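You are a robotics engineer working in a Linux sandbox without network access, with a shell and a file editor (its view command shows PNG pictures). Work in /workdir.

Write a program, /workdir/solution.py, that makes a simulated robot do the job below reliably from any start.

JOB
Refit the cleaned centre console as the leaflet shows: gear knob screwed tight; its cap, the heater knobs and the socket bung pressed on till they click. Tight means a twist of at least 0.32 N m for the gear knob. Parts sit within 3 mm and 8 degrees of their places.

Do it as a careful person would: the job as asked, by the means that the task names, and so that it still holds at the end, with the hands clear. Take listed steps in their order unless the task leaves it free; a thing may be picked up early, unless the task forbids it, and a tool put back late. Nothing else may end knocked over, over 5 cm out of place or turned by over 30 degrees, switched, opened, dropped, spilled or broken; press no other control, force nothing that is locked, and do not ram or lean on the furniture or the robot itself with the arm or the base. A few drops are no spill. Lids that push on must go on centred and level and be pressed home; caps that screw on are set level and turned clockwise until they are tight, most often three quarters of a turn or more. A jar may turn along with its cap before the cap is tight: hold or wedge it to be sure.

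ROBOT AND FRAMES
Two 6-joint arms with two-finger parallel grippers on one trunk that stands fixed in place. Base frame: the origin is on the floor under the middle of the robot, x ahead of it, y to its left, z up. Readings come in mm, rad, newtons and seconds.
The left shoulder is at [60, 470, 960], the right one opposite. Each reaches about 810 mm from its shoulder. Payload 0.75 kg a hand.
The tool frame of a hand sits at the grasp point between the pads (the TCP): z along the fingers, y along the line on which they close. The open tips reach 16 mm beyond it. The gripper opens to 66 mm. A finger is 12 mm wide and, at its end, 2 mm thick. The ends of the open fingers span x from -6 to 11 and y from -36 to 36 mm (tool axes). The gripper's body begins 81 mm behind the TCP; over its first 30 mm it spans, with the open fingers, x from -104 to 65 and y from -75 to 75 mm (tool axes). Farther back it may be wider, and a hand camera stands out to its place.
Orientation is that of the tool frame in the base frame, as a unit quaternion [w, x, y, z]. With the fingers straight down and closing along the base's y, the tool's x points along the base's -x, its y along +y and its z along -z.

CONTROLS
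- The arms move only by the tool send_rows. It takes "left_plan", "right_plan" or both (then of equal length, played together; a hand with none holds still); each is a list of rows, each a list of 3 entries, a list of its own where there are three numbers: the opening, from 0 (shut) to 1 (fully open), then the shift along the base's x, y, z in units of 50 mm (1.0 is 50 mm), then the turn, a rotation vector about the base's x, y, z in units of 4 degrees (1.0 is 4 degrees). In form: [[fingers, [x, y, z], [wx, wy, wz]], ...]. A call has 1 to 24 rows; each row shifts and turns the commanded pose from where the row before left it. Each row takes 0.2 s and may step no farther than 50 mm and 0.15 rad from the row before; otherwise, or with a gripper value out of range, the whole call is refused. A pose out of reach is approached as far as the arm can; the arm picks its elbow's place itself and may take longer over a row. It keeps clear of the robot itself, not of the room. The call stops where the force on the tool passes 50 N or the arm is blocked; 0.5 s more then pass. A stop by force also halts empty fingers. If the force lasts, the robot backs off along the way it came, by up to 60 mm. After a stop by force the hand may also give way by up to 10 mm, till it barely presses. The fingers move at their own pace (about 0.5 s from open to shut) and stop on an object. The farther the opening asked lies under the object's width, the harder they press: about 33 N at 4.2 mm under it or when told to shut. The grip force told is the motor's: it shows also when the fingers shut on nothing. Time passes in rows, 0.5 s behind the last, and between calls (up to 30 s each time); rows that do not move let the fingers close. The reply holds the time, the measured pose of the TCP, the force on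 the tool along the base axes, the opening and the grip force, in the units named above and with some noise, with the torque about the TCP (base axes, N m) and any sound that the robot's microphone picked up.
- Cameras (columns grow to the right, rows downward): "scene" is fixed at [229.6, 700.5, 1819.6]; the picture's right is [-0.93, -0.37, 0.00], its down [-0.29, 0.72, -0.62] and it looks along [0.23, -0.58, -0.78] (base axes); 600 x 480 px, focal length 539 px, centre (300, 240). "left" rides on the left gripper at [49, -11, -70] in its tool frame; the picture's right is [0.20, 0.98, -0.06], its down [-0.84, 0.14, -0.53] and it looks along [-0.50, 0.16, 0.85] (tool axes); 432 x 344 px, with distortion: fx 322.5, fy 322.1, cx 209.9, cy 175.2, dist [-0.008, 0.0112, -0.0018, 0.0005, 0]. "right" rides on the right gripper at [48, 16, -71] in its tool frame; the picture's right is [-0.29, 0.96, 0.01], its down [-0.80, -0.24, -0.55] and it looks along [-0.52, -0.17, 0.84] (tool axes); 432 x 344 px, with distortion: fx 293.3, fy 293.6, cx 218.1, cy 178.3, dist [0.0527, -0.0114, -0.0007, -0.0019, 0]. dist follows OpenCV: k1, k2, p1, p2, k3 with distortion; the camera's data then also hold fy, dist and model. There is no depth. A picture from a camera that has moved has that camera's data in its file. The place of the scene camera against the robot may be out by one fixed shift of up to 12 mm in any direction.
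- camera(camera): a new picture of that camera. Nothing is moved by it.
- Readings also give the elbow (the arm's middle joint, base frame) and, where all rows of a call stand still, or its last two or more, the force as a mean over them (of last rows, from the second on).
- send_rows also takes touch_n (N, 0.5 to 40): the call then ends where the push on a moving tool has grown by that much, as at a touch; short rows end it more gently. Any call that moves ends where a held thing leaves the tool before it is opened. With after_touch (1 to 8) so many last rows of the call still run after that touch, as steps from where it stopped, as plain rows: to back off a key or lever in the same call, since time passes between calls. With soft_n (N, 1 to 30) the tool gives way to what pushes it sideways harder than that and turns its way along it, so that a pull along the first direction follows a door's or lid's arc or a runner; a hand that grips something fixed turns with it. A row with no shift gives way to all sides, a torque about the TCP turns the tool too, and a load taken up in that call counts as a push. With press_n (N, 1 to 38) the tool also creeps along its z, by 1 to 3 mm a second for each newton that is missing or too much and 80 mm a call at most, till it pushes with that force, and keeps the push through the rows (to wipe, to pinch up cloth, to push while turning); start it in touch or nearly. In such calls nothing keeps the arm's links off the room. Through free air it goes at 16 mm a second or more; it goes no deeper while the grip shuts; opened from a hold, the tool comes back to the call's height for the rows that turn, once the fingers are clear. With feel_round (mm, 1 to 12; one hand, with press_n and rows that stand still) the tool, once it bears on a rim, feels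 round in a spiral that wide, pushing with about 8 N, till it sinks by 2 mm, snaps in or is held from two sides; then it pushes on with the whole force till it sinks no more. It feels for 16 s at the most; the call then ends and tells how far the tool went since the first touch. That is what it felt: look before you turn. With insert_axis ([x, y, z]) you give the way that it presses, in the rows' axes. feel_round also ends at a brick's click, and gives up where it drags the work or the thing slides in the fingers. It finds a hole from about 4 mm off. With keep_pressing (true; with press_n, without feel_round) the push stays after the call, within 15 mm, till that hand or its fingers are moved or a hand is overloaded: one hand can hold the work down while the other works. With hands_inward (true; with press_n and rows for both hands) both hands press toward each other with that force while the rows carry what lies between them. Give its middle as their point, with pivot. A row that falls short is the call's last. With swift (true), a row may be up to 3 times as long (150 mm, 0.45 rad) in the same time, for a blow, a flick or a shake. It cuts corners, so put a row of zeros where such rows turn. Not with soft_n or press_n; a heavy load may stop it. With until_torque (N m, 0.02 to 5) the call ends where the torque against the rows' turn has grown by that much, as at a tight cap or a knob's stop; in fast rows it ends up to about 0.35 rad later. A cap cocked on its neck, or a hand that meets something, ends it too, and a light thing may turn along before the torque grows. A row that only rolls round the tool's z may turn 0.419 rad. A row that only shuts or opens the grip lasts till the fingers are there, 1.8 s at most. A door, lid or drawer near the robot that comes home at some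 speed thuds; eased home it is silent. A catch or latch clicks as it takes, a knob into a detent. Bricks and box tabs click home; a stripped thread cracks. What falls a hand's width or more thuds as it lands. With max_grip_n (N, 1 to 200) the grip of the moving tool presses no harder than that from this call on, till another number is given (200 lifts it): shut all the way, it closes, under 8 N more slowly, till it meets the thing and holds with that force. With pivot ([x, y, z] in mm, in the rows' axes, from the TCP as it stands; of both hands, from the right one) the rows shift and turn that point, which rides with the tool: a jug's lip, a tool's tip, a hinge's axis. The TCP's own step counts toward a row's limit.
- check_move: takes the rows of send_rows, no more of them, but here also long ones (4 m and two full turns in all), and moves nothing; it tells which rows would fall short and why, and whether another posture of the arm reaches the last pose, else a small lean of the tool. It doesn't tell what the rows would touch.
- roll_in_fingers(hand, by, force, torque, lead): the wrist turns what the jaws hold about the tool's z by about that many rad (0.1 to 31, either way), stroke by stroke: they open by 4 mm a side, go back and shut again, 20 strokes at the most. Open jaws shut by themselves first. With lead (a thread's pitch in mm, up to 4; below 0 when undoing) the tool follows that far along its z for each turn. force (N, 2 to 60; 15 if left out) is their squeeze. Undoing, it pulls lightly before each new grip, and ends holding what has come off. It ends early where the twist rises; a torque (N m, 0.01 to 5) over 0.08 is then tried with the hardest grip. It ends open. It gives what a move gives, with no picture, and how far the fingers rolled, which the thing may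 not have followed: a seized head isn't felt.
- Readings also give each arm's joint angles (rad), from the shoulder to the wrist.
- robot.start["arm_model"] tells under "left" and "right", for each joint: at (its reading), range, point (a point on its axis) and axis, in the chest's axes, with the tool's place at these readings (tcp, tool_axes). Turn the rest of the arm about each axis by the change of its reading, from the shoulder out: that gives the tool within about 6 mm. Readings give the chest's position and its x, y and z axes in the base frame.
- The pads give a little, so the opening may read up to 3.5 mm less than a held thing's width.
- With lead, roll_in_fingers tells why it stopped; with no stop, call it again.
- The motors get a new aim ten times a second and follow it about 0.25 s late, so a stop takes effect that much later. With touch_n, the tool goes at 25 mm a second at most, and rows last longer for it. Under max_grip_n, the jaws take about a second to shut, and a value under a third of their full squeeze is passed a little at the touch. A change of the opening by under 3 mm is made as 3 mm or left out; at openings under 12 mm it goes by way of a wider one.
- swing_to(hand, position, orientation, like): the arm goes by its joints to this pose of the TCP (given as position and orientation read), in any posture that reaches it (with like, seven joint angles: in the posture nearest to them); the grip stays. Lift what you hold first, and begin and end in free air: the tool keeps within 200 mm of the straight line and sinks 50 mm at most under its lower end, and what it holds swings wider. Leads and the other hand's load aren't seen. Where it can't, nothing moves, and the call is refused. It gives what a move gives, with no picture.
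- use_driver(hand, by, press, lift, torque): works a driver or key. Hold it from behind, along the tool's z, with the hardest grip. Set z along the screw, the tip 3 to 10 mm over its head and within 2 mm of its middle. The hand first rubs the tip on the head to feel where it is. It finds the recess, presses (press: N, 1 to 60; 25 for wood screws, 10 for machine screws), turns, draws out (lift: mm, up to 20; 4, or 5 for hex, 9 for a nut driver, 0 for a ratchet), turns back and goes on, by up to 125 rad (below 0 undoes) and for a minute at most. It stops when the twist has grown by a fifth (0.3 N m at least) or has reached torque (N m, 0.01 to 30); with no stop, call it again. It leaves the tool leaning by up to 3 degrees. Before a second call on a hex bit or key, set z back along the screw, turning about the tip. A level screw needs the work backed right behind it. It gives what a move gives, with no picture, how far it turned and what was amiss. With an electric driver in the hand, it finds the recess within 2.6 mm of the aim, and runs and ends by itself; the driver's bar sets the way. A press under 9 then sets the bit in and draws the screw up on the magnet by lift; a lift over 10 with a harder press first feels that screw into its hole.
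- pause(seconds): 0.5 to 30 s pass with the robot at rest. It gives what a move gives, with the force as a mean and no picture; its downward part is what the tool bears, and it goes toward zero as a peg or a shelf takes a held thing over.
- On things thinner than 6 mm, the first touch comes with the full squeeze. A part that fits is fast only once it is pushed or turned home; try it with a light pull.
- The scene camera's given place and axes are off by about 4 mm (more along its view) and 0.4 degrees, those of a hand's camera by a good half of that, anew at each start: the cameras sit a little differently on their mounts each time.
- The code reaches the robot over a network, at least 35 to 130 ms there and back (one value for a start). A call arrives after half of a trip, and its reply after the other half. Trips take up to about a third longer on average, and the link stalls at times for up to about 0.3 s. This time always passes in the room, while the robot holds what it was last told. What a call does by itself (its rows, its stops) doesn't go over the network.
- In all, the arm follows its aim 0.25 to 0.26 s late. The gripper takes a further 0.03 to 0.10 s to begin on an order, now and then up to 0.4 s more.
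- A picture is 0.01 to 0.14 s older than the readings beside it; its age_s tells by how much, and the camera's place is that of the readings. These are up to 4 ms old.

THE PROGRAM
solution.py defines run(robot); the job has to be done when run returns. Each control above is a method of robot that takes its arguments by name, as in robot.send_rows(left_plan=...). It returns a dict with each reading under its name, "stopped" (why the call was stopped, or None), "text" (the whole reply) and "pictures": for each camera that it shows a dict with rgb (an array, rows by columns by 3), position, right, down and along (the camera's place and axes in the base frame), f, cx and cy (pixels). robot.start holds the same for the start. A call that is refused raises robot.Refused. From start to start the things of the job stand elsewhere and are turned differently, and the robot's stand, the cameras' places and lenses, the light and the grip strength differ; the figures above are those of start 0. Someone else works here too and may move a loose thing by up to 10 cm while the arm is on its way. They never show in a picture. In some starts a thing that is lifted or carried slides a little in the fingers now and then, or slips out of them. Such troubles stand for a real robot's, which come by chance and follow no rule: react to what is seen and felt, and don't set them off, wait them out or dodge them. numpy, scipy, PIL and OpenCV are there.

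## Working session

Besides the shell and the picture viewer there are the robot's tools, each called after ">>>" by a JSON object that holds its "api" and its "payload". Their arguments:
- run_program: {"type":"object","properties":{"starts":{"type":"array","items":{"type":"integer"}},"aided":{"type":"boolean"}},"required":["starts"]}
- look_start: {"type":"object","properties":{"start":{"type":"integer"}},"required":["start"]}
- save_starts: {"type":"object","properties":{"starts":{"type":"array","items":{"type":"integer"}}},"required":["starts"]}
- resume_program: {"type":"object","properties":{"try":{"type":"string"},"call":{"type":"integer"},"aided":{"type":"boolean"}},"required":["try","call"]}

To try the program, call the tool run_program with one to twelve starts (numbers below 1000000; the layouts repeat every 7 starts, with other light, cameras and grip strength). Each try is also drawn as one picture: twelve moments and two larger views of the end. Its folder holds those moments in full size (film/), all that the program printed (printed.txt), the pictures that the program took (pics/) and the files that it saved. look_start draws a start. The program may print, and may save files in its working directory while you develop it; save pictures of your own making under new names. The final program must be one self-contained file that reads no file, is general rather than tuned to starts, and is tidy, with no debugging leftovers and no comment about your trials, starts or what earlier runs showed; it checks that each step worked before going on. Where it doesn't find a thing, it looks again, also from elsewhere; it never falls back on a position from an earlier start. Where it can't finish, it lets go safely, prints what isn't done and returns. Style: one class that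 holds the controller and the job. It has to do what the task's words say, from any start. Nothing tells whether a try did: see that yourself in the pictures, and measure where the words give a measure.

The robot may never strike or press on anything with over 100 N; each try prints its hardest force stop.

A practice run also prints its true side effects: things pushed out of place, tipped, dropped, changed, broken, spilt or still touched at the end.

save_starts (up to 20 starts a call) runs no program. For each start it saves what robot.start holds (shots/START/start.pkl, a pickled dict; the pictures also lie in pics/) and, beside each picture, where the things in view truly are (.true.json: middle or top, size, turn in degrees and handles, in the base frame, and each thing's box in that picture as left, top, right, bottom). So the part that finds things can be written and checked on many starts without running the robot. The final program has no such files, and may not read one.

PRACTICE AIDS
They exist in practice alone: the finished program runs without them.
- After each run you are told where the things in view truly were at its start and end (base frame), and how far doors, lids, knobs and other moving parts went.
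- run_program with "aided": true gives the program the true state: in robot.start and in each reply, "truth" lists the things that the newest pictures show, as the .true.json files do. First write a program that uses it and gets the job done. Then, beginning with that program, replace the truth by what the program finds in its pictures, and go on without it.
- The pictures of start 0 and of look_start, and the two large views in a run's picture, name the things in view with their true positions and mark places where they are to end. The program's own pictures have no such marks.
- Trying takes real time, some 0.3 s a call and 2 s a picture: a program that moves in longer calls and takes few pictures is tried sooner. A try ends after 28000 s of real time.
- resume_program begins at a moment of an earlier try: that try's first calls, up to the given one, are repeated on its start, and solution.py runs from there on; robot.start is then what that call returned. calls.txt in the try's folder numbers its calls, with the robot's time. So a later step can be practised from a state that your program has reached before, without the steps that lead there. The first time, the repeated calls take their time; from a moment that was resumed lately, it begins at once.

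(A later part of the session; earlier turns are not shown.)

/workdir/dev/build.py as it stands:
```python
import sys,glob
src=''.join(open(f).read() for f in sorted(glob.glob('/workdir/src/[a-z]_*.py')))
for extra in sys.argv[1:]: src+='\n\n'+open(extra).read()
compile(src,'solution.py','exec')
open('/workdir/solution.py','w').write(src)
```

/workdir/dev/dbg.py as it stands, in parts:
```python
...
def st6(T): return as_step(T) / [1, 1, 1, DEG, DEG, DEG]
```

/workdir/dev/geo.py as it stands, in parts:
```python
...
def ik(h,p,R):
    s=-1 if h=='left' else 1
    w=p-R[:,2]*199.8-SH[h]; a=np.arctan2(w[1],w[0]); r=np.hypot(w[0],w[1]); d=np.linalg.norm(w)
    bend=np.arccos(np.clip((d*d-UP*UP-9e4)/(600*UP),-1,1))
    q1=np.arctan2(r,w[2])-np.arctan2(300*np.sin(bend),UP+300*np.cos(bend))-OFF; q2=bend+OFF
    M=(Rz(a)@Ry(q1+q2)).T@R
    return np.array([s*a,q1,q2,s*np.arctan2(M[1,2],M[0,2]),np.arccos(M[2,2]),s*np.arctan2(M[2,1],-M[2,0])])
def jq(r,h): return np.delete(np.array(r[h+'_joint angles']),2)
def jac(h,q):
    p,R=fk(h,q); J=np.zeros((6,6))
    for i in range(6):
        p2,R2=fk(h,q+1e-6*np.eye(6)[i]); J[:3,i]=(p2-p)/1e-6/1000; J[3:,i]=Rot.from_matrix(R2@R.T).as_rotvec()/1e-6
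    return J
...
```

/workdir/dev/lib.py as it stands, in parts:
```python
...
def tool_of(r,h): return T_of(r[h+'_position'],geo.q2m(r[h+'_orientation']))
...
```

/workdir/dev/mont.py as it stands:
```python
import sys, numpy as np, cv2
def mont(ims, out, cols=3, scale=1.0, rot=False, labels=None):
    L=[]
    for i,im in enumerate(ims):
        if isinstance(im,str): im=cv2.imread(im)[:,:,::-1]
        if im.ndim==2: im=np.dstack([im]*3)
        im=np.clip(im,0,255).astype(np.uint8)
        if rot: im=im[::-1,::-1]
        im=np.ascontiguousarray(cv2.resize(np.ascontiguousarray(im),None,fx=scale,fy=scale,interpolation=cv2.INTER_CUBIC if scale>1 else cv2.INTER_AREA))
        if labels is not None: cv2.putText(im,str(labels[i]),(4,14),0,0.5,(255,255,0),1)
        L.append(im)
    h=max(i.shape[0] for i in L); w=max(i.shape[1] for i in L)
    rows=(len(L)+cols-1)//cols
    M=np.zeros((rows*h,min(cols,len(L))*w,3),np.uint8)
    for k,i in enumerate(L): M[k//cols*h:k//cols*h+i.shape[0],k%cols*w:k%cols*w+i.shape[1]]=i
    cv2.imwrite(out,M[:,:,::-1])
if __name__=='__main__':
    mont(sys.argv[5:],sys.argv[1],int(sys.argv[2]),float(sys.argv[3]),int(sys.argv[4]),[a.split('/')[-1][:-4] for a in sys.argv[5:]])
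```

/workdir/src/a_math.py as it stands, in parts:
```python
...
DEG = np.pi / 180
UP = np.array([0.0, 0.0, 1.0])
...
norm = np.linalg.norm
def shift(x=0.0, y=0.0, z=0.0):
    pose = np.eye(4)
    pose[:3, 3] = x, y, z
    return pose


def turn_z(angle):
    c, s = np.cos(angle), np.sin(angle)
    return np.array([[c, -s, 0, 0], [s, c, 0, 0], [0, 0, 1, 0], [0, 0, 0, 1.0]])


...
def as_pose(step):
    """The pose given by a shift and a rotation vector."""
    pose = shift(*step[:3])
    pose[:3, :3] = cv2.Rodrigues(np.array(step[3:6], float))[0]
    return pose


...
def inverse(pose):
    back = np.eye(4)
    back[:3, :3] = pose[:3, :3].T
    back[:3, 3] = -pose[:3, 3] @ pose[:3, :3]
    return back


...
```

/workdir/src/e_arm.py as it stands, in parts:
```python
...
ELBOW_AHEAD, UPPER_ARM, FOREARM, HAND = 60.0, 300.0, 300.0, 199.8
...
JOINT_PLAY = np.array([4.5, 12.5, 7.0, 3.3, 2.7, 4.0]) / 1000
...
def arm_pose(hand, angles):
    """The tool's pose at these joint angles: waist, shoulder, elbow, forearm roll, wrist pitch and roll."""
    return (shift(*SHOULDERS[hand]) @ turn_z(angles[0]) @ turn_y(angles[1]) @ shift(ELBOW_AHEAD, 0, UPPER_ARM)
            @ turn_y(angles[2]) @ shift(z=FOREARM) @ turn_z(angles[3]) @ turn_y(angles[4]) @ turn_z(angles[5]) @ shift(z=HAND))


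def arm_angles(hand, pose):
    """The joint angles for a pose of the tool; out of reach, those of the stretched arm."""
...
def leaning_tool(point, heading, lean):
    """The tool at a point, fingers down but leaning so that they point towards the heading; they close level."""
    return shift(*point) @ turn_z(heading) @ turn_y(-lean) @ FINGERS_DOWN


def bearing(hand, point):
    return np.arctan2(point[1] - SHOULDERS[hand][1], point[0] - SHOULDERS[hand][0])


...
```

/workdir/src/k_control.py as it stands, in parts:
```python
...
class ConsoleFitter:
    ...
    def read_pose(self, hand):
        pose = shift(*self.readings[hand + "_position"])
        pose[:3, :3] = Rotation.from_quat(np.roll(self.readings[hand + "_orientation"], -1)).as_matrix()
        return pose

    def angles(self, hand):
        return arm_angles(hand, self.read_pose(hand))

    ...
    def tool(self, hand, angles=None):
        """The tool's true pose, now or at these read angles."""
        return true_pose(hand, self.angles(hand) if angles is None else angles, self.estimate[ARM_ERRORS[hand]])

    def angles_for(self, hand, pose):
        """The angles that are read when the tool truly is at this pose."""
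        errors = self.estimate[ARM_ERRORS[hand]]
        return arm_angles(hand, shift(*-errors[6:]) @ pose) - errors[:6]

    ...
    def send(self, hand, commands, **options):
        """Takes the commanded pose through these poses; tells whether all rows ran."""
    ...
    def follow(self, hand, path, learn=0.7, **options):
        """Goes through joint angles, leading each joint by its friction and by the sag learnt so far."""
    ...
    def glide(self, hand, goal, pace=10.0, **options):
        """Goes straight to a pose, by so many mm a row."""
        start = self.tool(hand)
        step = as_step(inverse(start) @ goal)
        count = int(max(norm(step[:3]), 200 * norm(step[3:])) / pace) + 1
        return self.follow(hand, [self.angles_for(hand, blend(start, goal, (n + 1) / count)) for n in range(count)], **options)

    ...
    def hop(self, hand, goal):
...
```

```bash
cd /workdir; tail -n +9 runs/011_start5/printed.txt | cut -c1-200
```

```text
red switch left lean 12.0 call 19
  measure red switch [ 5.6   0.27 -1.39  0.01  0.01  0.5 ] sup 0.63 seen 1.00
  gap 20.5 21.3023939803261 [ 0.74 -0.6   1.03] 6 [ 0.05  0.02 -1.17]
  inhand [-0.39  0.64  1.23  1.64  0.28 -0.26] sup 0.69 seen 0.61 sd [0.26 0.55 0.97 1.01 0.72 0.83] gap 20.5
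  inhand [-0.17 -0.34 -1.33 -2.83  0.08 -0.  ] sup 0.76 seen 0.62 sd [0.34 0.47 0.54 0.84 0.8  0.8 ] gap 20.5
  console True [-0.03 -0.3  -0.09] 0.05
   place 22.6 [ 0.1  0.5 -1.6  0.3  0.   0.1] [17.0, -14.0, -2.9]
   place 19.6 [ 0.1 -1.6 -0.3 -0.2 -0.3  0.1] [15.5, -14.9, -3.4]
   place 16.6 [ 1.   0.2  5.2  0.2 -0.1 -0.1] [-14.8, 12.4, 0.4]
   place 13.6 [-0.6 -0.9  1.6 -0.3 -0.1  0.1] [-4.2, 2.9, 2.5]
   place 10.6 [ 2.7 -0.   4.1 -0.1 -0.9  0. ] [-2.5, 1.9, 2.7]
   place 7.6 [ 2.1  0.9  5.1  0.1 -0.7  0.3] [-5.2, 5.7, 2.5]
   place 4.6 [ 2.5  0.6  7.2 -0.  -0.9  0.3] [-2.4, 3.9, 4.4]
   place 0.0 [ 0.2  0.7  2.5  0.  -0.4  0.1] [-2.1, 3.5, 2.1]
   place -3.0 [ 0.6  0.2  4.8 -0.1 -0.5 -0.1] [-8.9, 8.5, 2.6]
  inhand [ 0.18 -0.67  0.02 -1.68 -0.25 -0.07] sup 0.57 seen 0.61 sd [0.27 1.17 0.73 1.77 0.76 0.86] gap 20.5
  measure red switch [ 0.88 -1.29  1.51  0.   -0.02 -0.47] sup 0.58 seen 1.00
blue switch left lean 0.0 call 52
  measure blue switch [ 5.15  0.4  -1.45  0.06  0.04  1.02] sup 0.65 seen 1.00
  gap 20.2 21.311052909312053 [-0.55 -0.91 -0.27] 1 [0.16 0.59 0.64]
  inhand [-0.85  0.94  0.09  1.14  0.71 -0.19] sup 0.71 seen 0.60 sd [0.28 0.34 0.77 0.74 0.84 0.8 ] gap 20.2
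  inhand [-0.45 -0.11  0.21 -0.01  0.29 -0.06] sup 0.70 seen 0.61 sd [0.39 0.33 0.67 0.8  0.84 0.81] gap 20.2
  console True [ 0.    0.09 -0.09] 0.05
   place 22.6 [ 0.6  0.  -2.6 -0.1 -0.1 -0.1] [13.6, -13.4, -3.2]
   place 19.6 [ 0.3  0.2 -0.6 -0.1 -0.1  0. ] [14.0, -11.9, -2.7]
   place 16.6 [ 0.3  0.7  1.4  0.2 -0.2  0.3] [2.7, -1.6, 2.0]
   place 13.6 [-0.  -0.7  1.5 -0.2 -0.2  0.3] [1.1, -0.6, 2.8]
   place 10.6 [-0.2  0.3  2.2  0.1 -0.1  0.1] [-10.3, 11.0, 2.7]
   place 7.6 [ 0.1 -0.3  3.4  0.   0.   0.1] [-10.3, 11.6, 2.9]
   place 4.6 [-0.1  1.   2.1 -0.1 -0.4  0.1] [-2.4, 2.1, 2.6]
   place 0.0 [-0.1  0.9  1.7  0.1 -0.2  0.1] [-10.5, 10.6, 1.8]
   place -3.0 [-0.   0.5  3.2  0.  -0.2  0.1] [-10.5, 10.5, 2.4]
  inhand [ 0.63  0.65 -1.05  0.68 -0.54  0.11] sup 0.59 seen 0.60 sd [0.34 0.55 0.66 1.23 0.86 0.84] gap 20.2
  measure blue switch [ 1.   -0.86  0.46 -0.01 -0.01 -0.82] sup 0.68 seen 1.00
heater knob left lean 0.0 call 80
  measure heater knob [ 6.34  0.62 -0.58 -0.05  0.   -0.  ] sup 0.79 seen 1.00
  gap 30.8 32.93802662069928 [ 0.38 -0.52  0.29] 3 [-0.73  0.38 -1.12]
  inhand [-0.38 -0.23 -0.25  0.66 -0.17  0.02] sup 0.85 seen 0.68 sd [0.21 0.34 0.43 0.68 0.75 1.  ] gap 30.8
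  inhand [-0.11  0.03  0.    0.   -0.01  0.  ] sup 0.81 seen 0.68 sd [0.21 0.3  0.49 0.63 0.75 1.  ] gap 30.8
  console True [ 0.05 -0.12  0.01] 0.05
   place 19.7 [-0.7  0.7 -0.   0.1  0.  -0.2] [0.8, -1.2, 3.4]
   place 16.7 [ 1.5  0.1  1.  -0.1 -0.4 -0.1] [-7.6, 5.9, 1.6]
   place 13.7 [-1.   0.9 -0.1  0.1 -0.1 -0.1] [0.8, -1.2, 3.4]
   place 10.7 [-0.5  0.1 -0.6 -0.1  0.2  0.3] [-9.6, 7.2, 1.8]
   place 7.7 [-0.3  0.4  0.3  0.1  0.  -0. ] [-4.0, 3.9, 3.2]
   place 4.7 [-0.1  0.3  0.4  0.1  0.  -0. ] [0.9, -0.7, 3.3]
   place 1.7 [-0.1  0.2  0.5  0.   0.  -0. ] [1.0, 0.1, 3.9]
   place 0.0 [ 0.1  0.2  1.1  0.   0.  -0. ] [1.6, 0.1, 4.2]
   place -3.0 [ 0.6  0.2  3.9  0.  -0.2 -0.1] [-0.1, -1.1, 6.6]
   place -6.0 [ 0.9  0.2  6.6  0.1 -0.3 -0.1] [2.7, -0.4, 13.7]
   ! 106 None {'heard': 'snap'}
   place -9.0 [ 0.6  0.2  8.5  0.1 -0.3 -0.1] [0.1, 0.9, 13.8]
   place -12.0 [ 0.8  0.2 11.1  0.1 -0.4 -0.1] [-6.0, 5.7, 17.2]
  inhand [-0.05 -0.5   0.6  -0.21  0.02 -0.  ] sup 0.82 seen 0.69 sd [0.23 0.35 0.43 0.68 0.81 1.  ] gap 30.5
  measure heater knob [-0.16  0.54 -0.71 -0.01 -0.    0.  ] sup 0.78 seen 1.00
cup liner right lean 4.0 call 113
  measure cup liner [ 5.   -2.74 -1.3  -0.06 -0.07  0.  ] sup 0.77 seen 0.94
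  gap 37.8 56.187884562888236 [ 1.24 -0.4   0.99] 3 [1.25 1.52 1.89]
  inhand [-0.76  1.52 -0.34  0.1   0.03  0.01] sup 0.17 seen 0.84 sd [0.64 0.8  0.66 0.82 0.79 1.  ] gap 37.5
  inhand [ 0.51 -0.92 -0.92 -0.29 -0.23 -0.01] sup 0.30 seen 0.83 sd [0.2  0.26 0.67 0.42 0.49 1.  ] gap 37.5
  console False [0. 0. 0.] 0
   place 43.9 [-2.   0.8 -3.9  0.3  0.7 -0.1] [4.3, 3.6, -3.3]
   place 40.9 [ 1.3 -1.8 -1.1 -0.3 -0.2 -0.2] [19.7, 13.6, -1.7]
   place 37.9 [ 0.2 -0.5  1.2  0.   0.  -0.2] [18.2, 13.4, -2.3]
   place 34.9 [-0.8 -0.2 -2.5  0.1  0.  -0.2] [9.3, 5.6, 2.2]
   place 31.9 [-1.5 -0.7  1.4 -0.2  0.1 -0.1] [-14.1, -10.2, 0.5]
   place 28.9 [ 2.  -0.5  4.2 -0.1 -0.7 -0.1] [-7.2, -6.8, 1.6]
   place 25.9 [ 1.8 -0.5  6.3 -0.2 -0.5 -0.1] [8.7, 5.1, 12.1]
   place 19.9 [ 1.7 -0.4 12.  -0.2 -0.5 -0.1] [-1.2, -1.4, 12.6]
   place 7.9 [ 1.6  0.8 22.9  0.2 -0.9 -0. ] [-19.8, -14.4, 19.8]
   place 0.0 [ 3.3  0.7 19.5 -0.1 -1.3  0.2] [-5.3, -4.4, 17.9]
   place -3.0 [ 3.4  0.9 22.   0.  -1.2  0.2] [-16.5, -12.4, 20.1]
  inhand [ 2.79 -0.8   1.52 -0.52 -2.31  0.1 ] sup 0.36 seen 0.83 sd [0.24 0.31 0.47 0.45 0.46 1.  ] gap 37.3
  measure cup liner [ 4.55 -1.81  0.57  0.    0.    0.  ] sup 0.39 seen 0.76
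coin holder right lean 0.0 call 146
  measure coin holder [ 7.05 -4.06 -1.53  0.   -0.03 -1.23] sup 0.65 seen 0.71
  gap 31.6 32.93482875016228 [-2.66 -1.38 -1.9 ] 6 [-0.15 -0.86  0.15]
  inhand [ 0.23  0.49  0.32 -1.94  0.13  0.11] sup 0.66 seen 0.73 sd [0.5  0.96 0.93 1.46 0.95 0.54] gap 31.6
  inhand [ 0.12 -1.25 -0.44 -0.85 -0.01 -0.34] sup 0.65 seen 0.67 sd [0.47 0.9  0.83 1.47 0.93 0.54] gap 31.6
  console False [0. 0. 0.] 0
   place 24.5 [ 0.4 -1.5 -0.9 -0.3  0.1  0.2] [12.2, 8.8, -3.0]
   place 21.5 [-0.4  0.  -0.7  0.  -0.1 -0.1] [3.4, 1.2, 2.7]
   place 18.5 [-0.1  0.1 -0.1  0.1 -0.  -0.1] [-11.7, -7.5, 0.5]
   place 15.5 [ 0.7  0.2  1.2  0.1 -0.2  0.6] [0.4, 0.0, 2.1]
   place 12.5 [ 0.3 -0.5  1.3 -0.2 -0.1  0. ] [3.0, 0.5, 3.3]
   place 9.5 [ 0.7 -0.6  4.  -0.2 -0.3  0. ] [2.0, -0.9, 6.3]
   place 6.5 [ 0.8 -0.9  5.4 -0.2 -0.2  0.1] [-0.2, -1.1, 8.5]
   place 0.0 [-0.1 -0.2  7.4 -0.1 -0.2  0.1] [-3.4, -2.5, 11.8]
   place -3.0 [ 0.  -0.1 10.4  0.  -0.2 -0. ] [-2.1, -2.6, 14.6]
  inhand [-0.08  0.19 -2.61  1.05  0.13  0.3 ] sup 0.56 seen 0.71 sd [0.33 1.23 0.73 1.36 0.72 0.34] gap 31.6
  measure coin holder [ 0.97 -5.05 -0.2   0.   -0.01  0.12] sup 0.72 seen 0.79
gear gaiter right lean 24.0 call 179
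  measure gear gaiter [ 5.23 -5.98 -1.6   0.05 -0.04  1.03] sup 0.90 seen 0.66
  gap 24.0 24.797988706004546 [-0.21 -0.18 -0.14] 0 [ 0.91  0.09 -0.15]
  inhand [-0.46  0.94 -0.2  -0.04  0.12 -0.6 ] sup 0.86 seen 0.57 sd [0.26 0.43 0.3  0.35 0.26 0.54] gap 24.0
  inhand [-0.12  0.31 -0.25 -0.09  0.08 -0.36] sup 0.88 seen 0.57 sd [0.22 0.37 0.26 0.34 0.26 0.49] gap 24.0
  console False [0. 0. 0.] 0
   place 85.3 [ 1.9  0.  -0.2  0.2 -0.3 -0.3] [-1.2, -1.9, -6.5]
   place 82.3 [ 2.3 -0.8  2.5 -0.5 -0.4  0.2] [11.8, 12.5, 1.0]
   place 79.3 [-0.4  1.7 -1.   0.1  0.1  0.3] [6.5, 7.6, -2.3]
   place 76.3 [-0.1  1.3 -1.6  0.1 -0.   0.1] [2.3, 2.0, 1.4]
   place 73.3 [ 0.2  0.6  1.4 -0.  -0.1  0.1] [1.8, 3.2, 2.7]
   place 70.3 [-1.1  0.6 -1.1 -0.   0.2  0.1] [5.8, 6.1, 2.4]
   place 67.3 [-1.8  0.4 -2.6 -0.1  0.3  0.1] [5.8, 7.1, 1.9]
   place 61.3 [-1.8  0.9 -1.5  0.   0.2  0.1] [2.8, 3.3, 2.7]
   place 49.3 [-1.   1.   2.6  0.  -0.2  0.1] [1.7, 3.5, 3.1]
   place 37.3 [-0.7  1.3  4.   0.  -0.2  0.2] [2.3, 3.7, 3.2]
   place 25.3 [-1.6 -0.4  4.1 -0.  -0.3  0.1] [1.2, 2.7, 4.0]
   place 13.3 [-1.4 -0.4  3.1  0.  -0.1  0.2] [-9.3, -10.9, -0.2]
   place 0.0 [-0.3 -0.2  5.3  0.  -0.9  0.2] [0.4, -1.4, 3.4]
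   place -3.0 [-0.8 -0.5  7.8  0.  -0.6  0.2] [-10.1, -11.8, 3.1]
  inhand [-0.14  0.26 -0.09  0.22  0.18  0.01] sup 0.77 seen 0.57 sd [0.23 0.38 0.28 0.37 0.28 0.49] gap 24.0
  measure gear gaiter [ 1.89  0.55  1.23  0.05 -0.15 -1.16] sup 0.76 seen 0.70
gaiter collar left lean 20.0 call 211
  measure gaiter collar [ 5.32 -3.18 -0.96  0.03  0.02  0.  ] sup 0.89 seen 1.00
  gap 28.1 29.060143014849075 [-0.17 -0.65 -0.04] 1 [ 0.12 -0.15 -0.56]
  inhand [ 0.06  0.12 -0.61 -0.02 -0.08 -0.  ] sup 0.83 seen 0.79 sd [0.28 0.91 0.68 0.94 0.78 1.  ] gap 28.1
  inhand [-0.03  0.37 -0.18  0.36  0.09  0.  ] sup 0.77 seen 0.80 sd [0.28 0.94 0.71 1.   0.8  1.  ] gap 28.1
  console True [-2.14  1.97 -0.07] 5.0
   place 33.0 [-0.1  0.8 -1.6  0.4  0.2 -0.1] [14.9, -14.5, -0.7]
   place 30.0 [-0.1 -1.7 -1.8 -0.2 -0.1 -0.2] [14.8, -16.0, -0.5]
   place 27.0 [ 0.2  0.2  2.6 -0.  -0.3 -0.2] [-10.8, 11.0, -1.5]
   place 24.0 [-0.7  1.3  0.2  0.2 -0.   0.2] [-5.9, 5.7, 1.4]
   place 21.0 [ 0.3  0.8  1.7 -0.1 -0.1  0.1] [-10.1, 10.8, 0.1]
   place 18.0 [-0.6  0.6 -1.9  0.1 -0.2 -0. ] [6.5, -5.3, 2.1]
   place 15.0 [-0.6  0.6  1.   0.1 -0.2 -0. ] [-4.8, 5.6, -0.3]
   place 9.0 [ 0.5 -0.4  5.  -0.3 -0.3  0.2] [-5.5, 5.3, 0.9]
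   place 0.0 [-0.4  0.7  2.3  0.1 -0.3  0.1] [1.2, -1.6, 3.2]
   place -3.0 [-0.4  0.2  3.9  0.1 -0.2 -0. ] [-7.7, 9.3, 1.0]
  inhand [-0.09  0.64 -0.28  0.75  0.06  0.01] sup 0.59 seen 0.80 sd [0.35 0.78 0.68 1.19 0.9  1.  ] gap 28.1
  measure gaiter collar [-0.56 -0.61 -0.65  0.01 -0.01 -0.  ] sup 0.68 seen 1.00
```

```bash
cd /workdir; cat > tmp/servo.py <<'E'
import sys; sys.path.insert(0,'dev')
from lib import *
def hist(run,h):
    L=pickle.load(open(f'runs/{run}/log.pkl','rb')); cmd=tool_of(L[0][2],h); out=[]
    for i,(n,kw,r) in enumerate(L):
        if n=='send_rows' and h+'_plan' in kw:
            Q=[]
            for g,d,w in kw[h+'_plan']:
                cmd[:3,3]+=np.array(d)*50; cmd[:3,:3]=as_pose([0,0,0,*np.array(w)*4*DEG])[:3,:3]@cmd[:3,:3]; Q.append(arm_angles(h,cmd))
            s=-1 if h=='left' else 1
            out.append(Record(i=i,Q=np.array(Q),q=arm_angles(h,tool_of(r,h)),qr=geo.jq(r,h)*[s,1,1,s,1,s],r=r,cmd=cmd.copy()))
            if r['stopped']: cmd=tool_of(r,h)
    return out
if __name__=='__main__':
  h='left'; H=hist('011_start5',h)
  print(np.std([x.q-x.qr for x in H],0)*1000)
  for a,b in zip(H,H[1:]):
    if 20<b.i<48 or 62<b.i<76:
        Jp=geo.jac(h,geo.jq(b.r,h))[:3,:3]
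        print(b.i,len(b.Q),'dcmd',((b.Q[-1]-a.Q[-1])*1000).round().astype(int),'dq',((b.qr-a.qr)*1000).round().astype(int),'lead',((b.Q[-1]-b.qr)*1000).round().astype(int),(Jp.T@b.r[h+'_force']).round(1), round(b.r['clock']-a.r['clock'],1))
E
python tmp/servo.py
```

```text
[0.67 1.06 1.85 1.25 1.68 1.55]
21 3 dcmd [-18 103 -30  17 -56 -42] dq [ -7  82 -15  14 -53 -40] lead [ -9  20 -17  22  -1 -30] [-0.2 -0.   2.3] 1.4
22 1 dcmd [  1  21  -5   4 -10  -7] dq [ -2  21  -6  12  -8 -16] lead [ -6  19 -16  14  -3 -20] [-0.6  0.4  2.6] 0.7
23 2 dcmd [ 12  37  -4   4 -32  -4] dq [  2  38  -7   2 -27  -2] lead [  4  18 -13  16  -8 -22] [-0.  -0.2  2.1] 1.0
24 1 dcmd [  4  15  -1   2 -16  -1] dq [  4  14   0   5 -22  -2] lead [  3  19 -15  13  -2 -22] [-0.1 -0.3  1.8] 0.7
25 1 dcmd [ 2  9 -2 -8 -5  6] dq [  1   7   0  -2 -11   0] lead [  4  21 -16   7   4 -16] [ 0.4 -0.7  0.8] 0.8
26 1 dcmd [ 0  2 -1  0 10  1] dq [ 4  6 -1 -8 16  6] lead [  1  18 -17  15  -2 -20] [0.2 0.3 2.6] 0.7
27 1 dcmd [ -9 -27  15   7 -12 -11] dq [  0 -13   7  -2 -14  -2] lead [ -8   3  -9  23   0 -29] [ 0.5  0.8 -2.3] 0.8
28 1 dcmd [ -2  31 -19   6   8   9] dq [-2 13 -6 14  5  0] lead [ -8  21 -22  15   3 -21] [-0.8 -0.2  2.3] 0.7
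29 1 dcmd [ -1 -26  -2 -11   2   0] dq [-2 -2 -3 -2  0 -2] lead [ -7  -3 -21   6   5 -18] [-0.5  2.4  1.4] 0.8
30 1 dcmd [ 0  0 15 -2  1  0] dq [ -1  -5   2 -10   0   0] lead [ -6   2  -9  14   6 -18] [-0.5  0.6 -2.2] 0.8
31 1 dcmd [  9  25 -15  12   2   1] dq [ 0  8 -4  5  2  5] lead [  3  19 -19  21   5 -22] [0.5 0.5 2.7] 0.8
32 3 dcmd [0 0 0 0 0 0] dq [ 1  2 -3  5  5  0] lead [  2  17 -16  16   0 -22] [0.1 0.4 2.1] 1.4
33 4 dcmd [   0 -104  -14  -30   96   32] dq [  2 -82 -18 -31  94  30] lead [  0  -5 -12  17   2 -21] [0.9 2.3 1.3] 1.3
35 14 dcmd [ -279   718 -1422   -40   789  -201] dq [ -270   698 -1408   -25   770  -213] lead [ -9  15 -27   2  21  -9] [-0.3 -2.4 -1.6] 3.5
36 1 dcmd [  0   6  15  -5 -25  12] dq [ -2  21   0  -2 -12   7] lead [ -7  -1 -11  -1   8  -3] [ 0.4 -1.4 -0.6] 1.0
38 4 dcmd [-12 -87 110  38 -95 -34] dq [ -12  -66  113   37 -100  -31] lead [ -6 -22 -14   1  13  -6] [ 0.2 -1.1 -4.5] 1.5
39 1 dcmd [ 10   1   4 -11  -6  11] dq [  0   0   5 -10  -8   5] lead [  4 -21 -15   0  16  -1] [ 1.2 -0.8 -4.2] 0.7
40 2 dcmd [  1  28 -17   9   5   2] dq [ 1  0 -7  7  8  3] lead [  4   8 -25   1  13  -2] [-0.3  2.3  4.6] 1.0
41 3 dcmd [  0   5  26  -8 -21 -11] dq [  0   2  18  -9 -17  -5] lead [  4  11 -17   3   9  -8] [ 0.2 -0.8  0.5] 1.3
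42 2 dcmd [  0   3 -11   7  -7  -1] dq [  0   1   0   5 -16  -3] lead [  4  13 -28   5  18  -6] [ 0.  -1.2 -0.1] 0.9
43 3 dcmd [-9  4  3  0 -1 -1] dq [ 0  4  3  4 -1 -6] lead [ -5  13 -28   1  18  -1] [-0.8 -0.5  1.1] 1.2
44 3 dcmd [  0   4   3  -6 -12   7] dq [ 0  2  0 -2 -4  4] lead [ -5  14 -25  -3  10   1] [-1.  -2.1 -0.3] 1.1
45 4 dcmd [  0   6  18   1 -10  -2] dq [  0   7  14   2 -16   0] lead [ -5  13 -21  -4  16   0] [-0.9 -0.7  0.3] 1.5
46 2 dcmd [  0   4 -12   0  -1  -1] dq [ 0  1  0 -4 -3  3] lead [ -5  16 -32   0  18  -4] [-0.7  0.2  2.4] 1.0
63 10 dcmd [ -28  413 -859  -31  482  113] dq [ -17  405 -868  -34  484  111] lead [-6  0 -9 -1  2  2] [ 0.2 -0.4  1.3] 2.9
64 1 dcmd [ -1   8  12   8 -27   0] dq [  0   8   0   6 -23   0] lead [-7  0  2  1 -2  2] [-0.5 -0.6  1.1] 0.8
66 1 dcmd [  0 -30  14 -12 -15   1] dq [  0  -1  14  -7 -19   2] lead [ -7 -29   2  -4   2   1] [ 0.2 -0.7 -4.5] 0.9
67 1 dcmd [ 0  0  4  7 -3 -8] dq [ 0 -2  6  0 -4  0] lead [ -8 -27   0   4   3  -7] [-0.5 -0.9 -4.4] 0.8
68 1 dcmd [ 0 28  3  1 -5  0] dq [ 0  0  3  3 -7 -5] lead [-8  2  0  1  5 -2] [-0.4 -1.5 -1.4] 0.7
69 2 dcmd [ 0  6  2 -9 -6  8] dq [  0   0  11  -7 -12   2] lead [-8  8 -9  0 11  4] [-0.2 -1.7 -1.2] 1.0
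70 2 dcmd [  0   4 -11   7  -7   0] dq [ 0  5 -2  5  0  0] lead [ -8   7 -19   1   4   4] [-0.5  0.6  3.6] 0.9
71 2 dcmd [ 0  4  3 -7 -7  0] dq [-2  5 -4  0 -2  0] lead [ -6   6 -12  -6  -1   5] [-0.7  0.6  3.6] 1.0
72 3 dcmd [ 9  4 16  0 -7  0] dq [  3  -1  18  -1 -21   3] lead [  0  11 -14  -5  14   2] [ 0.1 -1.   0.2] 1.2
73 3 dcmd [ -9   6 -10   7 -10  -8] dq [-1  8  0  1 -7 -2] lead [ -8   9 -24   1  11  -4] [-0.3  1.2  3.9] 1.2
74 2 dcmd [ 0  4  2 -7 -6  8] dq [ 0  6 -4  0  0  0] lead [ -8   8 -18  -6   4   4] [-0.2  0.9  3.7] 0.9
```

```bash
cd /workdir; for r in 007 008; do sed -n '/^def run/,$p' runs/${r}_start1/solution.py; wc -l runs/${r}_start1/printed.txt; head -45 runs/${r}_start1/printed.txt | cut -c1-170; done
```

```text
def run(robot):
    b = B(robot)
    import io, contextlib
    h = 'left'
    with contextlib.redirect_stdout(io.StringIO()):
      for amp in (0.35, 1.0):
        p = np.array([480, 330, 990.]); b.move(h, p, DOWN)
        p = np.array([560, 330, 950.]); b.move(h, p, DOWN)
        p = np.array([560, 330, 900.]); b.move(h, p, DOWN)
        b.log.append((('mark','z'),None))
        for i in range(20): p = p + [0, 0, -0.3]; b.move(h, p, DOWN @ rz(amp * (-1) ** i))
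        q = ik(h, p, DOWN)
        for j in (0, 4, 2):
            q = q + 0.05 * np.eye(6)[j]; b.move(h, *fk(h, q))
            b.log.append((('mark',j),None))
            for i in range(16):
                q = q + 0.001 * np.eye(6)[j]; p, R = fk(h, q); b.move(h, p, R @ rz(amp * (-1) ** i))
    b.save()
0 runs/007_start1/printed.txt
def run(robot):
    b = B(robot)
    import io, contextlib
    h = 'left'
    with contextlib.redirect_stdout(io.StringIO()):
        p = np.array([480, 330, 990.]); b.move(h, p, DOWN)
        p = np.array([560, 330, 950.]); b.move(h, p, DOWN)
        b.log.append((('mark','z'),None))
        for i in range(14): b.move(h, p, DOWN @ rz((-1) ** i))
        b.log.append((('mark','z'),None))
        for i in range(14): b.move(h, p + [0, 10 * (-1) ** i, 0], DOWN)
        b.log.append((('mark','z'),None))
        for i in range(12): b.move(h, p - [0, 0, 4 * i], DOWN)
        p = np.array([560, 330, 900.]); r1 = b.move(h, p, DOWN, soft_n=30)
        b.log.append((('mark','z'),None))
        for i in range(20): p = p + [0, 0, -0.3]; b.move(h, p, DOWN, soft_n=30)
        q = ik(h, p, DOWN)
        for j in (0, 4):
            q = q + 0.05 * np.eye(6)[j]; b.move(h, *fk(h, q), soft_n=30)
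            b.log.append((('mark',j),None))
            for i in range(16):
                q = q + 0.001 * np.eye(6)[j]; p, R = fk(h, q); b.move(h, p, R, soft_n=30)
    print(r1['text'][-300:])
    b.save()
7 runs/008_start1/printed.txt
_gap: 65.9
right_grip_force: 0.0
right_joint angles: [0.737, 0.236, 0.0, 1.412, -0.002, 1.518, 0.73]
right_elbow: [155.0, -384.2, 1238.2]
left joints allow a turn about the tool's z of: [3.316, -2.793]
chest position: [-0.1, 0.1, 960.1]
chest axes: [[1.0, 0.0, 0.0], [0.0, 1.0, 0.0], [0.0, 0.0, 1.0]]
```

```bash
cd /workdir; python - <<'E'
import sys; sys.path.insert(0,'dev')
from lib import *
np.set_printoptions(precision=1,linewidth=220)
for run in ('006','008'):
    L=pickle.load(open(f'runs/{run}_start1/log.pkl','rb')); G=[]
    for t,r in L[1:]:
        if t[0]=='mark': G.append((t[1],[]))
        elif G and t[0]=='move': G[-1][1].append(np.r_[r['left_position']-t[2],(geo.ik('left',t[2],t[3])-geo.jq(r,'left'))*1000,r['left_force']])
    for m,g in G[:5]:
        g=np.array(g)[:26]; print(run,m)
        for k in ((0,1,2,11) if m=='z' else (3+m,)): print('  ',k,g[:,k])
E
```

```text
006 z
   0 [-3.6 -3.2 -3.2 -3.2 -3.1 -3.1 -3.1 -2.  -1.8 -1.8 -1.3 -1.3 -1.2 -1.2 -0.8 -0.7 -0.7 -1.3 -1.4 -1.4 -1.6 -1.3 -1.2 -1.2 -1.2 -1.2]
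   1 [-3.5 -3.8 -3.8 -3.8 -3.8 -3.8 -3.8 -3.1 -2.9 -2.9 -3.2 -3.2 -3.2 -3.2 -3.6 -3.6 -3.6 -3.3 -3.3 -3.3 -3.2 -3.2 -3.2 -3.2 -3.4 -3.4]
   2 [0.2 0.5 0.8 1.1 1.2 1.5 1.8 2.  2.3 2.6 2.8 3.1 3.2 3.5 3.2 3.5 3.8 2.2 2.2 2.5 2.3 2.6 2.9 3.2 2.7 2.5]
   11 [-0.5  1.3  0.7  0.2  1.1  0.2  0.6  2.5  2.1  2.4  3.8  2.8  2.3  1.8  2.5  3.2  2.6  3.2  3.8  3.2  2.7  3.1  3.1  2.3  2.4  2.8]
006 0
   3 [ 6.  7.  8.  9.  9. 10. 11.  8.  9. 10.  8.  9. 10. 11.  8.  6.  7.  8.  7.  8.  9.  8.  9. 10. 10.]
006 4
   7 [ 6.2  9.2 10.2  0.2  1.2  2.2  3.2  4.2  5.2  6.2  7.2  8.2 13.2 12.2 13.2 12.2 13.2 11.2 12.2 13.2 14.2 15.2  0.2 -0.8 -0.8]
006 5
   8 [12. 13. 14. 15. 16. 15. 14. 15. 16. 12. 13. 14. 15. 16. 17. 18. 10. 11. 12. 13. 14. 15. 16.  8.]
008 z
   0 [-1.5 -1.  -1.9 -0.7 -1.6 -0.9 -1.  -1.8 -1.5 -1.  -1.9 -0.9 -1.2 -0.4]
   1 [-4.3 -4.2 -4.1 -4.3 -4.1 -4.2 -3.9 -3.4 -3.4 -3.6 -3.7 -3.4 -3.2 -3.1]
   2 [ 2.   1.2  1.2  1.3  1.3  1.2  0.8  0.9  0.9  0.5  0.2 -0.6 -0.6 -0.6]
   11 [ 0.2 -0.1 -0.9  2.   0.4 -0.5  2.2 -1.3  1.4  3.   0.9  1.7  1.5  2.1]
008 z
   0 [ 1.  -2.8  0.3 -3.2 -1.5 -3.1  0.3 -2.2 -1.2 -2.3  0.8 -3.2 -0.2 -3.8]
   1 [-4.4  0.7 -3.  -0.6 -3.6 -1.  -1.4  1.3 -1.2  2.5 -1.9  1.6 -1.3  1.3]
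   2 [-1.7  0.5 -4.5 -0.5 -8.4 -0.6 -7.5 -0.7 -9.4  0.7 -3.5 -0.7 -7.6 -3.1]
   11 [ 1.3 -3.   2.2 -1.7  0.8 -3.3  1.5 -2.9  0.5 -2.7  1.1 -3.2  1.3 -3.1]
008 z
   0 [-1.9 -1.1 -0.8  0.1 -0.6 -0.3 -0.8 -0.8  0.  -0.1 -0.5 -0.3 -0.7]
   1 [-2.9 -3.  -3.2 -3.3 -3.  -2.9 -2.9 -3.  -3.2 -3.2 -3.1 -2.9 -2.9]
   2 [-3.1 -1.9  1.   1.8  1.1  3.1  3.7  4.5  4.9  5.1  5.2  5.2  5.9]
   11 [2.9 2.2 2.1 4.1 2.5 3.7 3.1 3.9 4.3 4.3 3.4 3.7 3.8]
008 z
   0 [-0.9 -0.9 -0.7 -0.7 -0.3 -0.3 -0.3 -1.  -1.  -1.  -0.8 -0.8 -0.8 -0.4 -0.3 -0.3 -1.4 -1.4 -1.4 -1.  -1.9]
   1 [-2.7 -2.7 -2.8 -2.8 -3.  -3.  -3.  -2.8 -2.8 -2.8 -2.8 -2.8 -2.8 -3.  -3.  -3.  -2.7 -2.7 -2.7 -2.8 -0.7]
   2 [4.7 5.  5.1 5.4 5.  5.3 5.6 4.2 4.4 4.7 5.  5.3 5.6 4.9 5.2 5.5 4.  4.2 4.5 4.8 1.8]
   11 [3.1 2.5 2.9 3.8 3.8 3.2 3.9 3.3 2.1 3.4 3.1 3.9 3.3 3.7 4.3 3.3 3.1 4.3 3.4 3.7 1.1]
008 0
   3 [ 5.  6.  7.  8.  9. 10.  7.  8.  9.  8.  8.  7.  8.  7.  8.  9.  7.]
```

```bash
cd /workdir; cat > dev/x3.py <<'E'
def main(J, robot):
    h = 'left'; T = leaning_tool((600, 300, 900), 0, .2); J.hop(h, T); q = J.angles_for(h, T); d = np.array([1, 1, -1, 1, 1, 1]) * .05
    np.set_printoptions(precision=1)
    P = lambda f: [arm_pose(h, q - d * x) for x in f]
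    for name, calls in (('fast', [[.5, 0]]), ('slow', [np.linspace(1, 0, 10) ** 2]), ('even', [np.linspace(1, 0, 12)]), ('two', [np.linspace(1, .1, 6), [0]]), ('wait', [[.5, 0], [0] * 6])):
        E = []
        for i in range(9):
            J.send(h, P([.5, 1]))
            for c in calls: J.send(h, P(c))
            E.append(np.r_[(q - J.angles(h)) * 1000, (J.read_pose(h) - T)[:3, 3]])
        print(name, np.mean(E, 0), np.std(E, 0))
        if name in ('fast', 'even'): print(np.array(E).T)
E
python dev/build.py dev/dbg.py dev/x1.py dev/x3.py
```

```text
(no output)
```

>>> {"api": "run_program", "payload": {"starts": [1], "aided": true}}

```text
start 1: the program ran to its end; ended at 155 s after 109 calls; force stops 0; side effects: none; picture: runs/012_start1/film.png
truly, at the start (base frame, mm): centre console middle [504.0, -127.0, 789.0], turned -76.0 degrees; red switch middle [351.0, 226.0, 743.0], turned -100.0 degrees; blue switch middle [277.0, 12.0, 743.0], turned -88.0 degrees; yellow switch middle [360.0, 342.0, 743.0], turned -91.0 degrees; orange switch middle [253.0, 59.0, 743.0], turned -126.0 degrees; green switch middle [316.0, 84.0, 743.0], turned -124.0 degrees; white switch middle [307.0, 281.0, 743.0], turned -97.0 degrees; cup liner middle [373.0, -375.0, 754.0], turned -84.0 degrees; cup liner middle [423.0, -473.0, 754.0], turned -51.0 degrees; coin holder middle [608.0, -531.0, 744.0], turned -64.0 degrees; gear gaiter middle [548.0, -406.0, 757.0], turned -70.0 degrees; gaiter collar middle [599.0, 325.0, 735.0], turned -51.0 degrees; gear knob middle [723.0, -258.0, 753.0], turned -103.0 degrees; knob cap middle [722.0, -393.0, 738.0], turned -93.0 degrees; heater knob middle [429.0, 133.0, 740.0], turned -87.0 degrees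; heater knob middle [446.0, 207.0, 740.0], turned -114.0 degrees
truly, at the end (base frame, mm): centre console middle [504.0, -127.0, 789.0], turned -76.0 degrees; red switch middle [351.0, 226.0, 743.0], turned -100.0 degrees; blue switch middle [277.0, 12.0, 743.0], turned -88.0 degrees; yellow switch middle [360.0, 342.0, 743.0], turned -91.0 degrees; orange switch middle [253.0, 59.0, 743.0], turned -126.0 degrees; green switch middle [316.0, 84.0, 743.0], turned -124.0 degrees; white switch middle [307.0, 281.0, 743.0], turned -97.0 degrees; cup liner middle [373.0, -375.0, 754.0], turned -84.0 degrees; cup liner middle [423.0, -473.0, 754.0], turned -51.0 degrees; coin holder middle [608.0, -531.0, 744.0], turned -64.0 degrees; gear gaiter middle [548.0, -406.0, 757.0], turned -70.0 degrees; gaiter collar middle [599.0, 325.0, 735.0], turned -51.0 degrees; gear knob middle [723.0, -258.0, 753.0], turned -103.0 degrees; knob cap middle [722.0, -393.0, 738.0], turned -93.0 degrees; heater knob middle [429.0, 133.0, 740.0], turned -87.0 degrees; heater knob middle [446.0, 207.0, 740.0], turned -114.0 degrees
fast [ -3.1   6.1 -15.6  21.9   5.   -7.9  -3.3  -1.3  -1.8] [1.6 3.7 6.5 1.4 3.4 1.7 0.9 0.9 1.1]
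[[ -0.6  -1.5  -1.1  -5.6  -3.3  -4.4  -3.1  -4.6  -3.6]
 [ -0.5   2.4   3.7   6.1   9.4  10.1   9.7   3.8  10.4]
 [ -9.5  -7.3 -10.9  -8.  -19.5 -24.5 -23.7 -15.  -21.9]
 [ 22.5  20.7  19.6  21.7  22.8  23.6  21.9  23.9  20.2]
 [  5.   -0.8   3.5   0.9   5.1   7.7  11.1   4.5   8. ]
 [ -6.9  -7.5  -4.7  -7.9  -7.7  -8.9  -7.  -11.4  -9.1]
 [ -2.7  -2.8  -2.8  -1.8  -4.1  -4.7  -4.   -3.3  -3.9]
 [ -3.1  -2.2  -2.2  -0.3  -1.1  -0.4  -1.1  -0.8  -0.5]
 [ -3.5  -1.3  -1.6   0.6  -1.2  -2.4  -2.2  -2.9  -1.3]]
slow [  2.3  12.9 -27.5  19.2  12.1  -6.3  -5.4  -3.3  -1.6] [1.2 3.1 5.2 2.8 4.3 2.7 0.7 0.5 0.7]
even [  1.9  15.8 -34.1  21.   13.6  -5.6  -6.6  -3.   -2.1] [1.4 2.6 4.6 2.2 3.6 2.8 0.7 0.4 0.4]
[[  2.    2.6   2.   -0.2  -0.7   4.    2.6   2.8   1.9]
 [ 16.   13.6  11.1  15.7  16.4  14.5  19.9  19.6  15.3]
 [-32.  -30.2 -25.8 -35.4 -35.  -32.8 -42.9 -38.7 -33.9]
 [ 20.7  19.9  22.8  22.7  25.5  18.2  21.3  19.2  19.2]
 [ 14.8  10.7   7.7  19.3  12.4   9.9  17.7  15.4  14.8]
 [ -7.4  -4.6  -6.2  -6.  -11.5  -2.7  -0.7  -6.1  -5. ]
 [ -5.8  -6.3  -6.   -5.6  -6.8  -7.2  -7.9  -7.2  -6.2]
 [ -3.3  -3.3  -3.6  -2.5  -2.3  -3.5  -3.1  -3.   -2.8]
 [ -1.2  -2.1  -2.2  -2.4  -2.1  -2.5  -2.5  -1.4  -2.2]]
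two [  4.3  15.2 -34.4  16.4  14.5  -1.9  -6.7  -3.6  -2.4] [2.2 2.1 4.1 3.  5.1 4.3 0.9 0.8 0.6]
wait [  1.4  11.4 -30.2  17.6  13.1  -1.5  -5.7  -2.4  -3.3] [2.  1.3 4.2 2.6 3.1 2.3 0.8 1.  0.8]
```

```bash
cd /workdir; cat > dev/x3.py <<'E'
def main(J, robot):
    h = 'left'; arm = J.arms[h]; rng = np.random.default_rng(0); play0 = JOINT_PLAY.copy()
    R = {}
    for rep in range(6):
        p = [(640, 330, 900), (600, 130, 900), (450, 330, 900)][rep % 3]
        for ln in range(0, 60, 4):
            T = leaning_tool(p, bearing(h, p) + .4, ln * DEG)
            if J.angles_for(h, T)[2] > .72: break
        for name in ('base', 'half', 'none', 'wrist', 'cart'):
            JOINT_PLAY[:] = play0
            J.hop(h, shift(-80, rng.uniform(-60, 60), 70) @ T); J.hop(h, shift(z=25) @ T); J.glide(h, shift(z=12) @ T); E = []
            JOINT_PLAY[:] = play0 * {'half': .5, 'none': 1}.get(name, 1); arm.lead += (play0 - JOINT_PLAY) * arm.heading
            for i in range(7):
                now = J.tool(h); G = T.copy(); G[2, 3] = now[2, 3] - 3; e = (now - G)[:3, 3] * [1, 1, 0]
                if name in ('base', 'half'): J.follow(h, [J.angles_for(h, G)])
                elif name == 'none': J.send(h, [shift(z=-3) @ arm.command])
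                elif name == 'cart': J.send(h, [shift(*(-.7 * e - 3 * UP)) @ arm.command])
                else:
                    ab = np.linalg.solve(now[:2, :2], -.7 * e[:2]) / HAND
                    J.send(h, [shift(z=-3) @ arm.command @ shift(z=-HAND) @ as_pose([0, 0, 0, -ab[1], ab[0], 0]) @ shift(z=HAND)])
                E.append(np.r_[(J.tool(h) - G)[:3, 3] @ turn_z(bearing(h, p))[:3, :3], norm(st6(inverse(G) @ J.tool(h))[3:])])
            R.setdefault(name, []).append(E)
    for k, E in R.items():
        E = np.array(E); print(k, np.sqrt((E[:, 2:] ** 2).mean((0, 1))), 'by step', np.sqrt((E[..., :2] ** 2).sum(-1).mean(0)), 'diff', np.diff(E, axis=1).std((0, 1)))
E
python dev/build.py dev/dbg.py dev/x1.py dev/x3.py
```

```text
(no output)
```

>>> {"api": "run_program", "payload": {"starts": [5], "aided": true}}

```text
start 5: the program ran to its end; ended at 310 s after 300 calls; force stops 0; side effects: none; picture: runs/013_start5/film.png
truly, at the start (base frame, mm): centre console middle [497.0, -20.0, 805.0], turned -91.0 degrees; red switch middle [423.0, 317.0, 761.0], turned -93.0 degrees; blue switch middle [360.0, 195.0, 761.0], turned -85.0 degrees; green switch middle [377.0, 373.0, 761.0], turned -73.0 degrees; orange switch middle [449.0, 256.0, 761.0], turned -83.0 degrees; white switch middle [461.0, 412.0, 761.0], turned -102.0 degrees; yellow switch middle [384.0, 453.0, 761.0], turned -110.0 degrees; cup liner middle [435.0, -297.0, 771.0], turned -97.0 degrees; cup liner middle [437.0, -403.0, 771.0], turned -79.0 degrees; coin holder middle [589.0, -416.0, 762.0], turned -103.0 degrees; gear gaiter middle [558.0, -323.0, 774.0], turned -76.0 degrees; gaiter collar middle [619.0, 451.0, 753.0], turned -57.0 degrees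; gear knob middle [665.0, -291.0, 770.0], turned -88.0 degrees; knob cap middle [733.0, -366.0, 755.0], turned -99.0 degrees; heater knob middle [541.0, 326.0, 758.0], turned -88.0 degrees; heater knob middle [541.0, 407.0, 758.0], turned -66.0 degrees
truly, at the end (base frame, mm): centre console middle [497.0, -20.0, 805.0], turned -91.0 degrees; red switch middle [423.0, 317.0, 761.0], turned -93.0 degrees; blue switch middle [360.0, 195.0, 761.0], turned -85.0 degrees; green switch middle [377.0, 373.0, 761.0], turned -73.0 degrees; orange switch middle [449.0, 256.0, 761.0], turned -83.0 degrees; white switch middle [461.0, 412.0, 761.0], turned -102.0 degrees; yellow switch middle [384.0, 453.0, 761.0], turned -110.0 degrees; cup liner middle [435.0, -297.0, 771.0], turned -97.0 degrees; cup liner middle [437.0, -403.0, 771.0], turned -79.0 degrees; coin holder middle [589.0, -416.0, 762.0], turned -103.0 degrees; gear gaiter middle [558.0, -323.0, 774.0], turned -76.0 degrees; gaiter collar middle [619.0, 451.0, 753.0], turned -57.0 degrees; gear knob middle [665.0, -291.0, 770.0], turned -88.0 degrees; knob cap middle [733.0, -366.0, 755.0], turned -99.0 degrees; heater knob middle [541.0, 326.0, 758.0], turned -88.0 degrees; heater knob middle [541.0, 407.0, 758.0], turned -66.0 degrees
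base [0.66 0.59 1.69 0.28] by step [0.95 0.82 1.04 0.82 0.82 0.92 0.8 ] diff [0.9  0.75 2.84 0.22]
half [0.75 0.79 1.4  0.3 ] by step [0.89 1.   0.9  1.29 1.38 1.13 0.54] diff [1.15 0.71 2.58 0.18]
none [0.65 0.95 0.79 0.37] by step [1.05 1.03 1.21 1.18 1.12 1.21 1.05] diff [0.44 0.17 1.06 0.07]
wrist [0.61 0.54 1.63 0.39] by step [0.6  0.56 0.66 0.89 0.8  0.94 0.75] diff [0.85 0.5  2.42 0.14]
cart [0.7  0.69 1.18 0.31] by step [0.78 0.75 0.82 0.95 1.35 0.93 0.73] diff [0.86 0.32 1.75 0.09]
```

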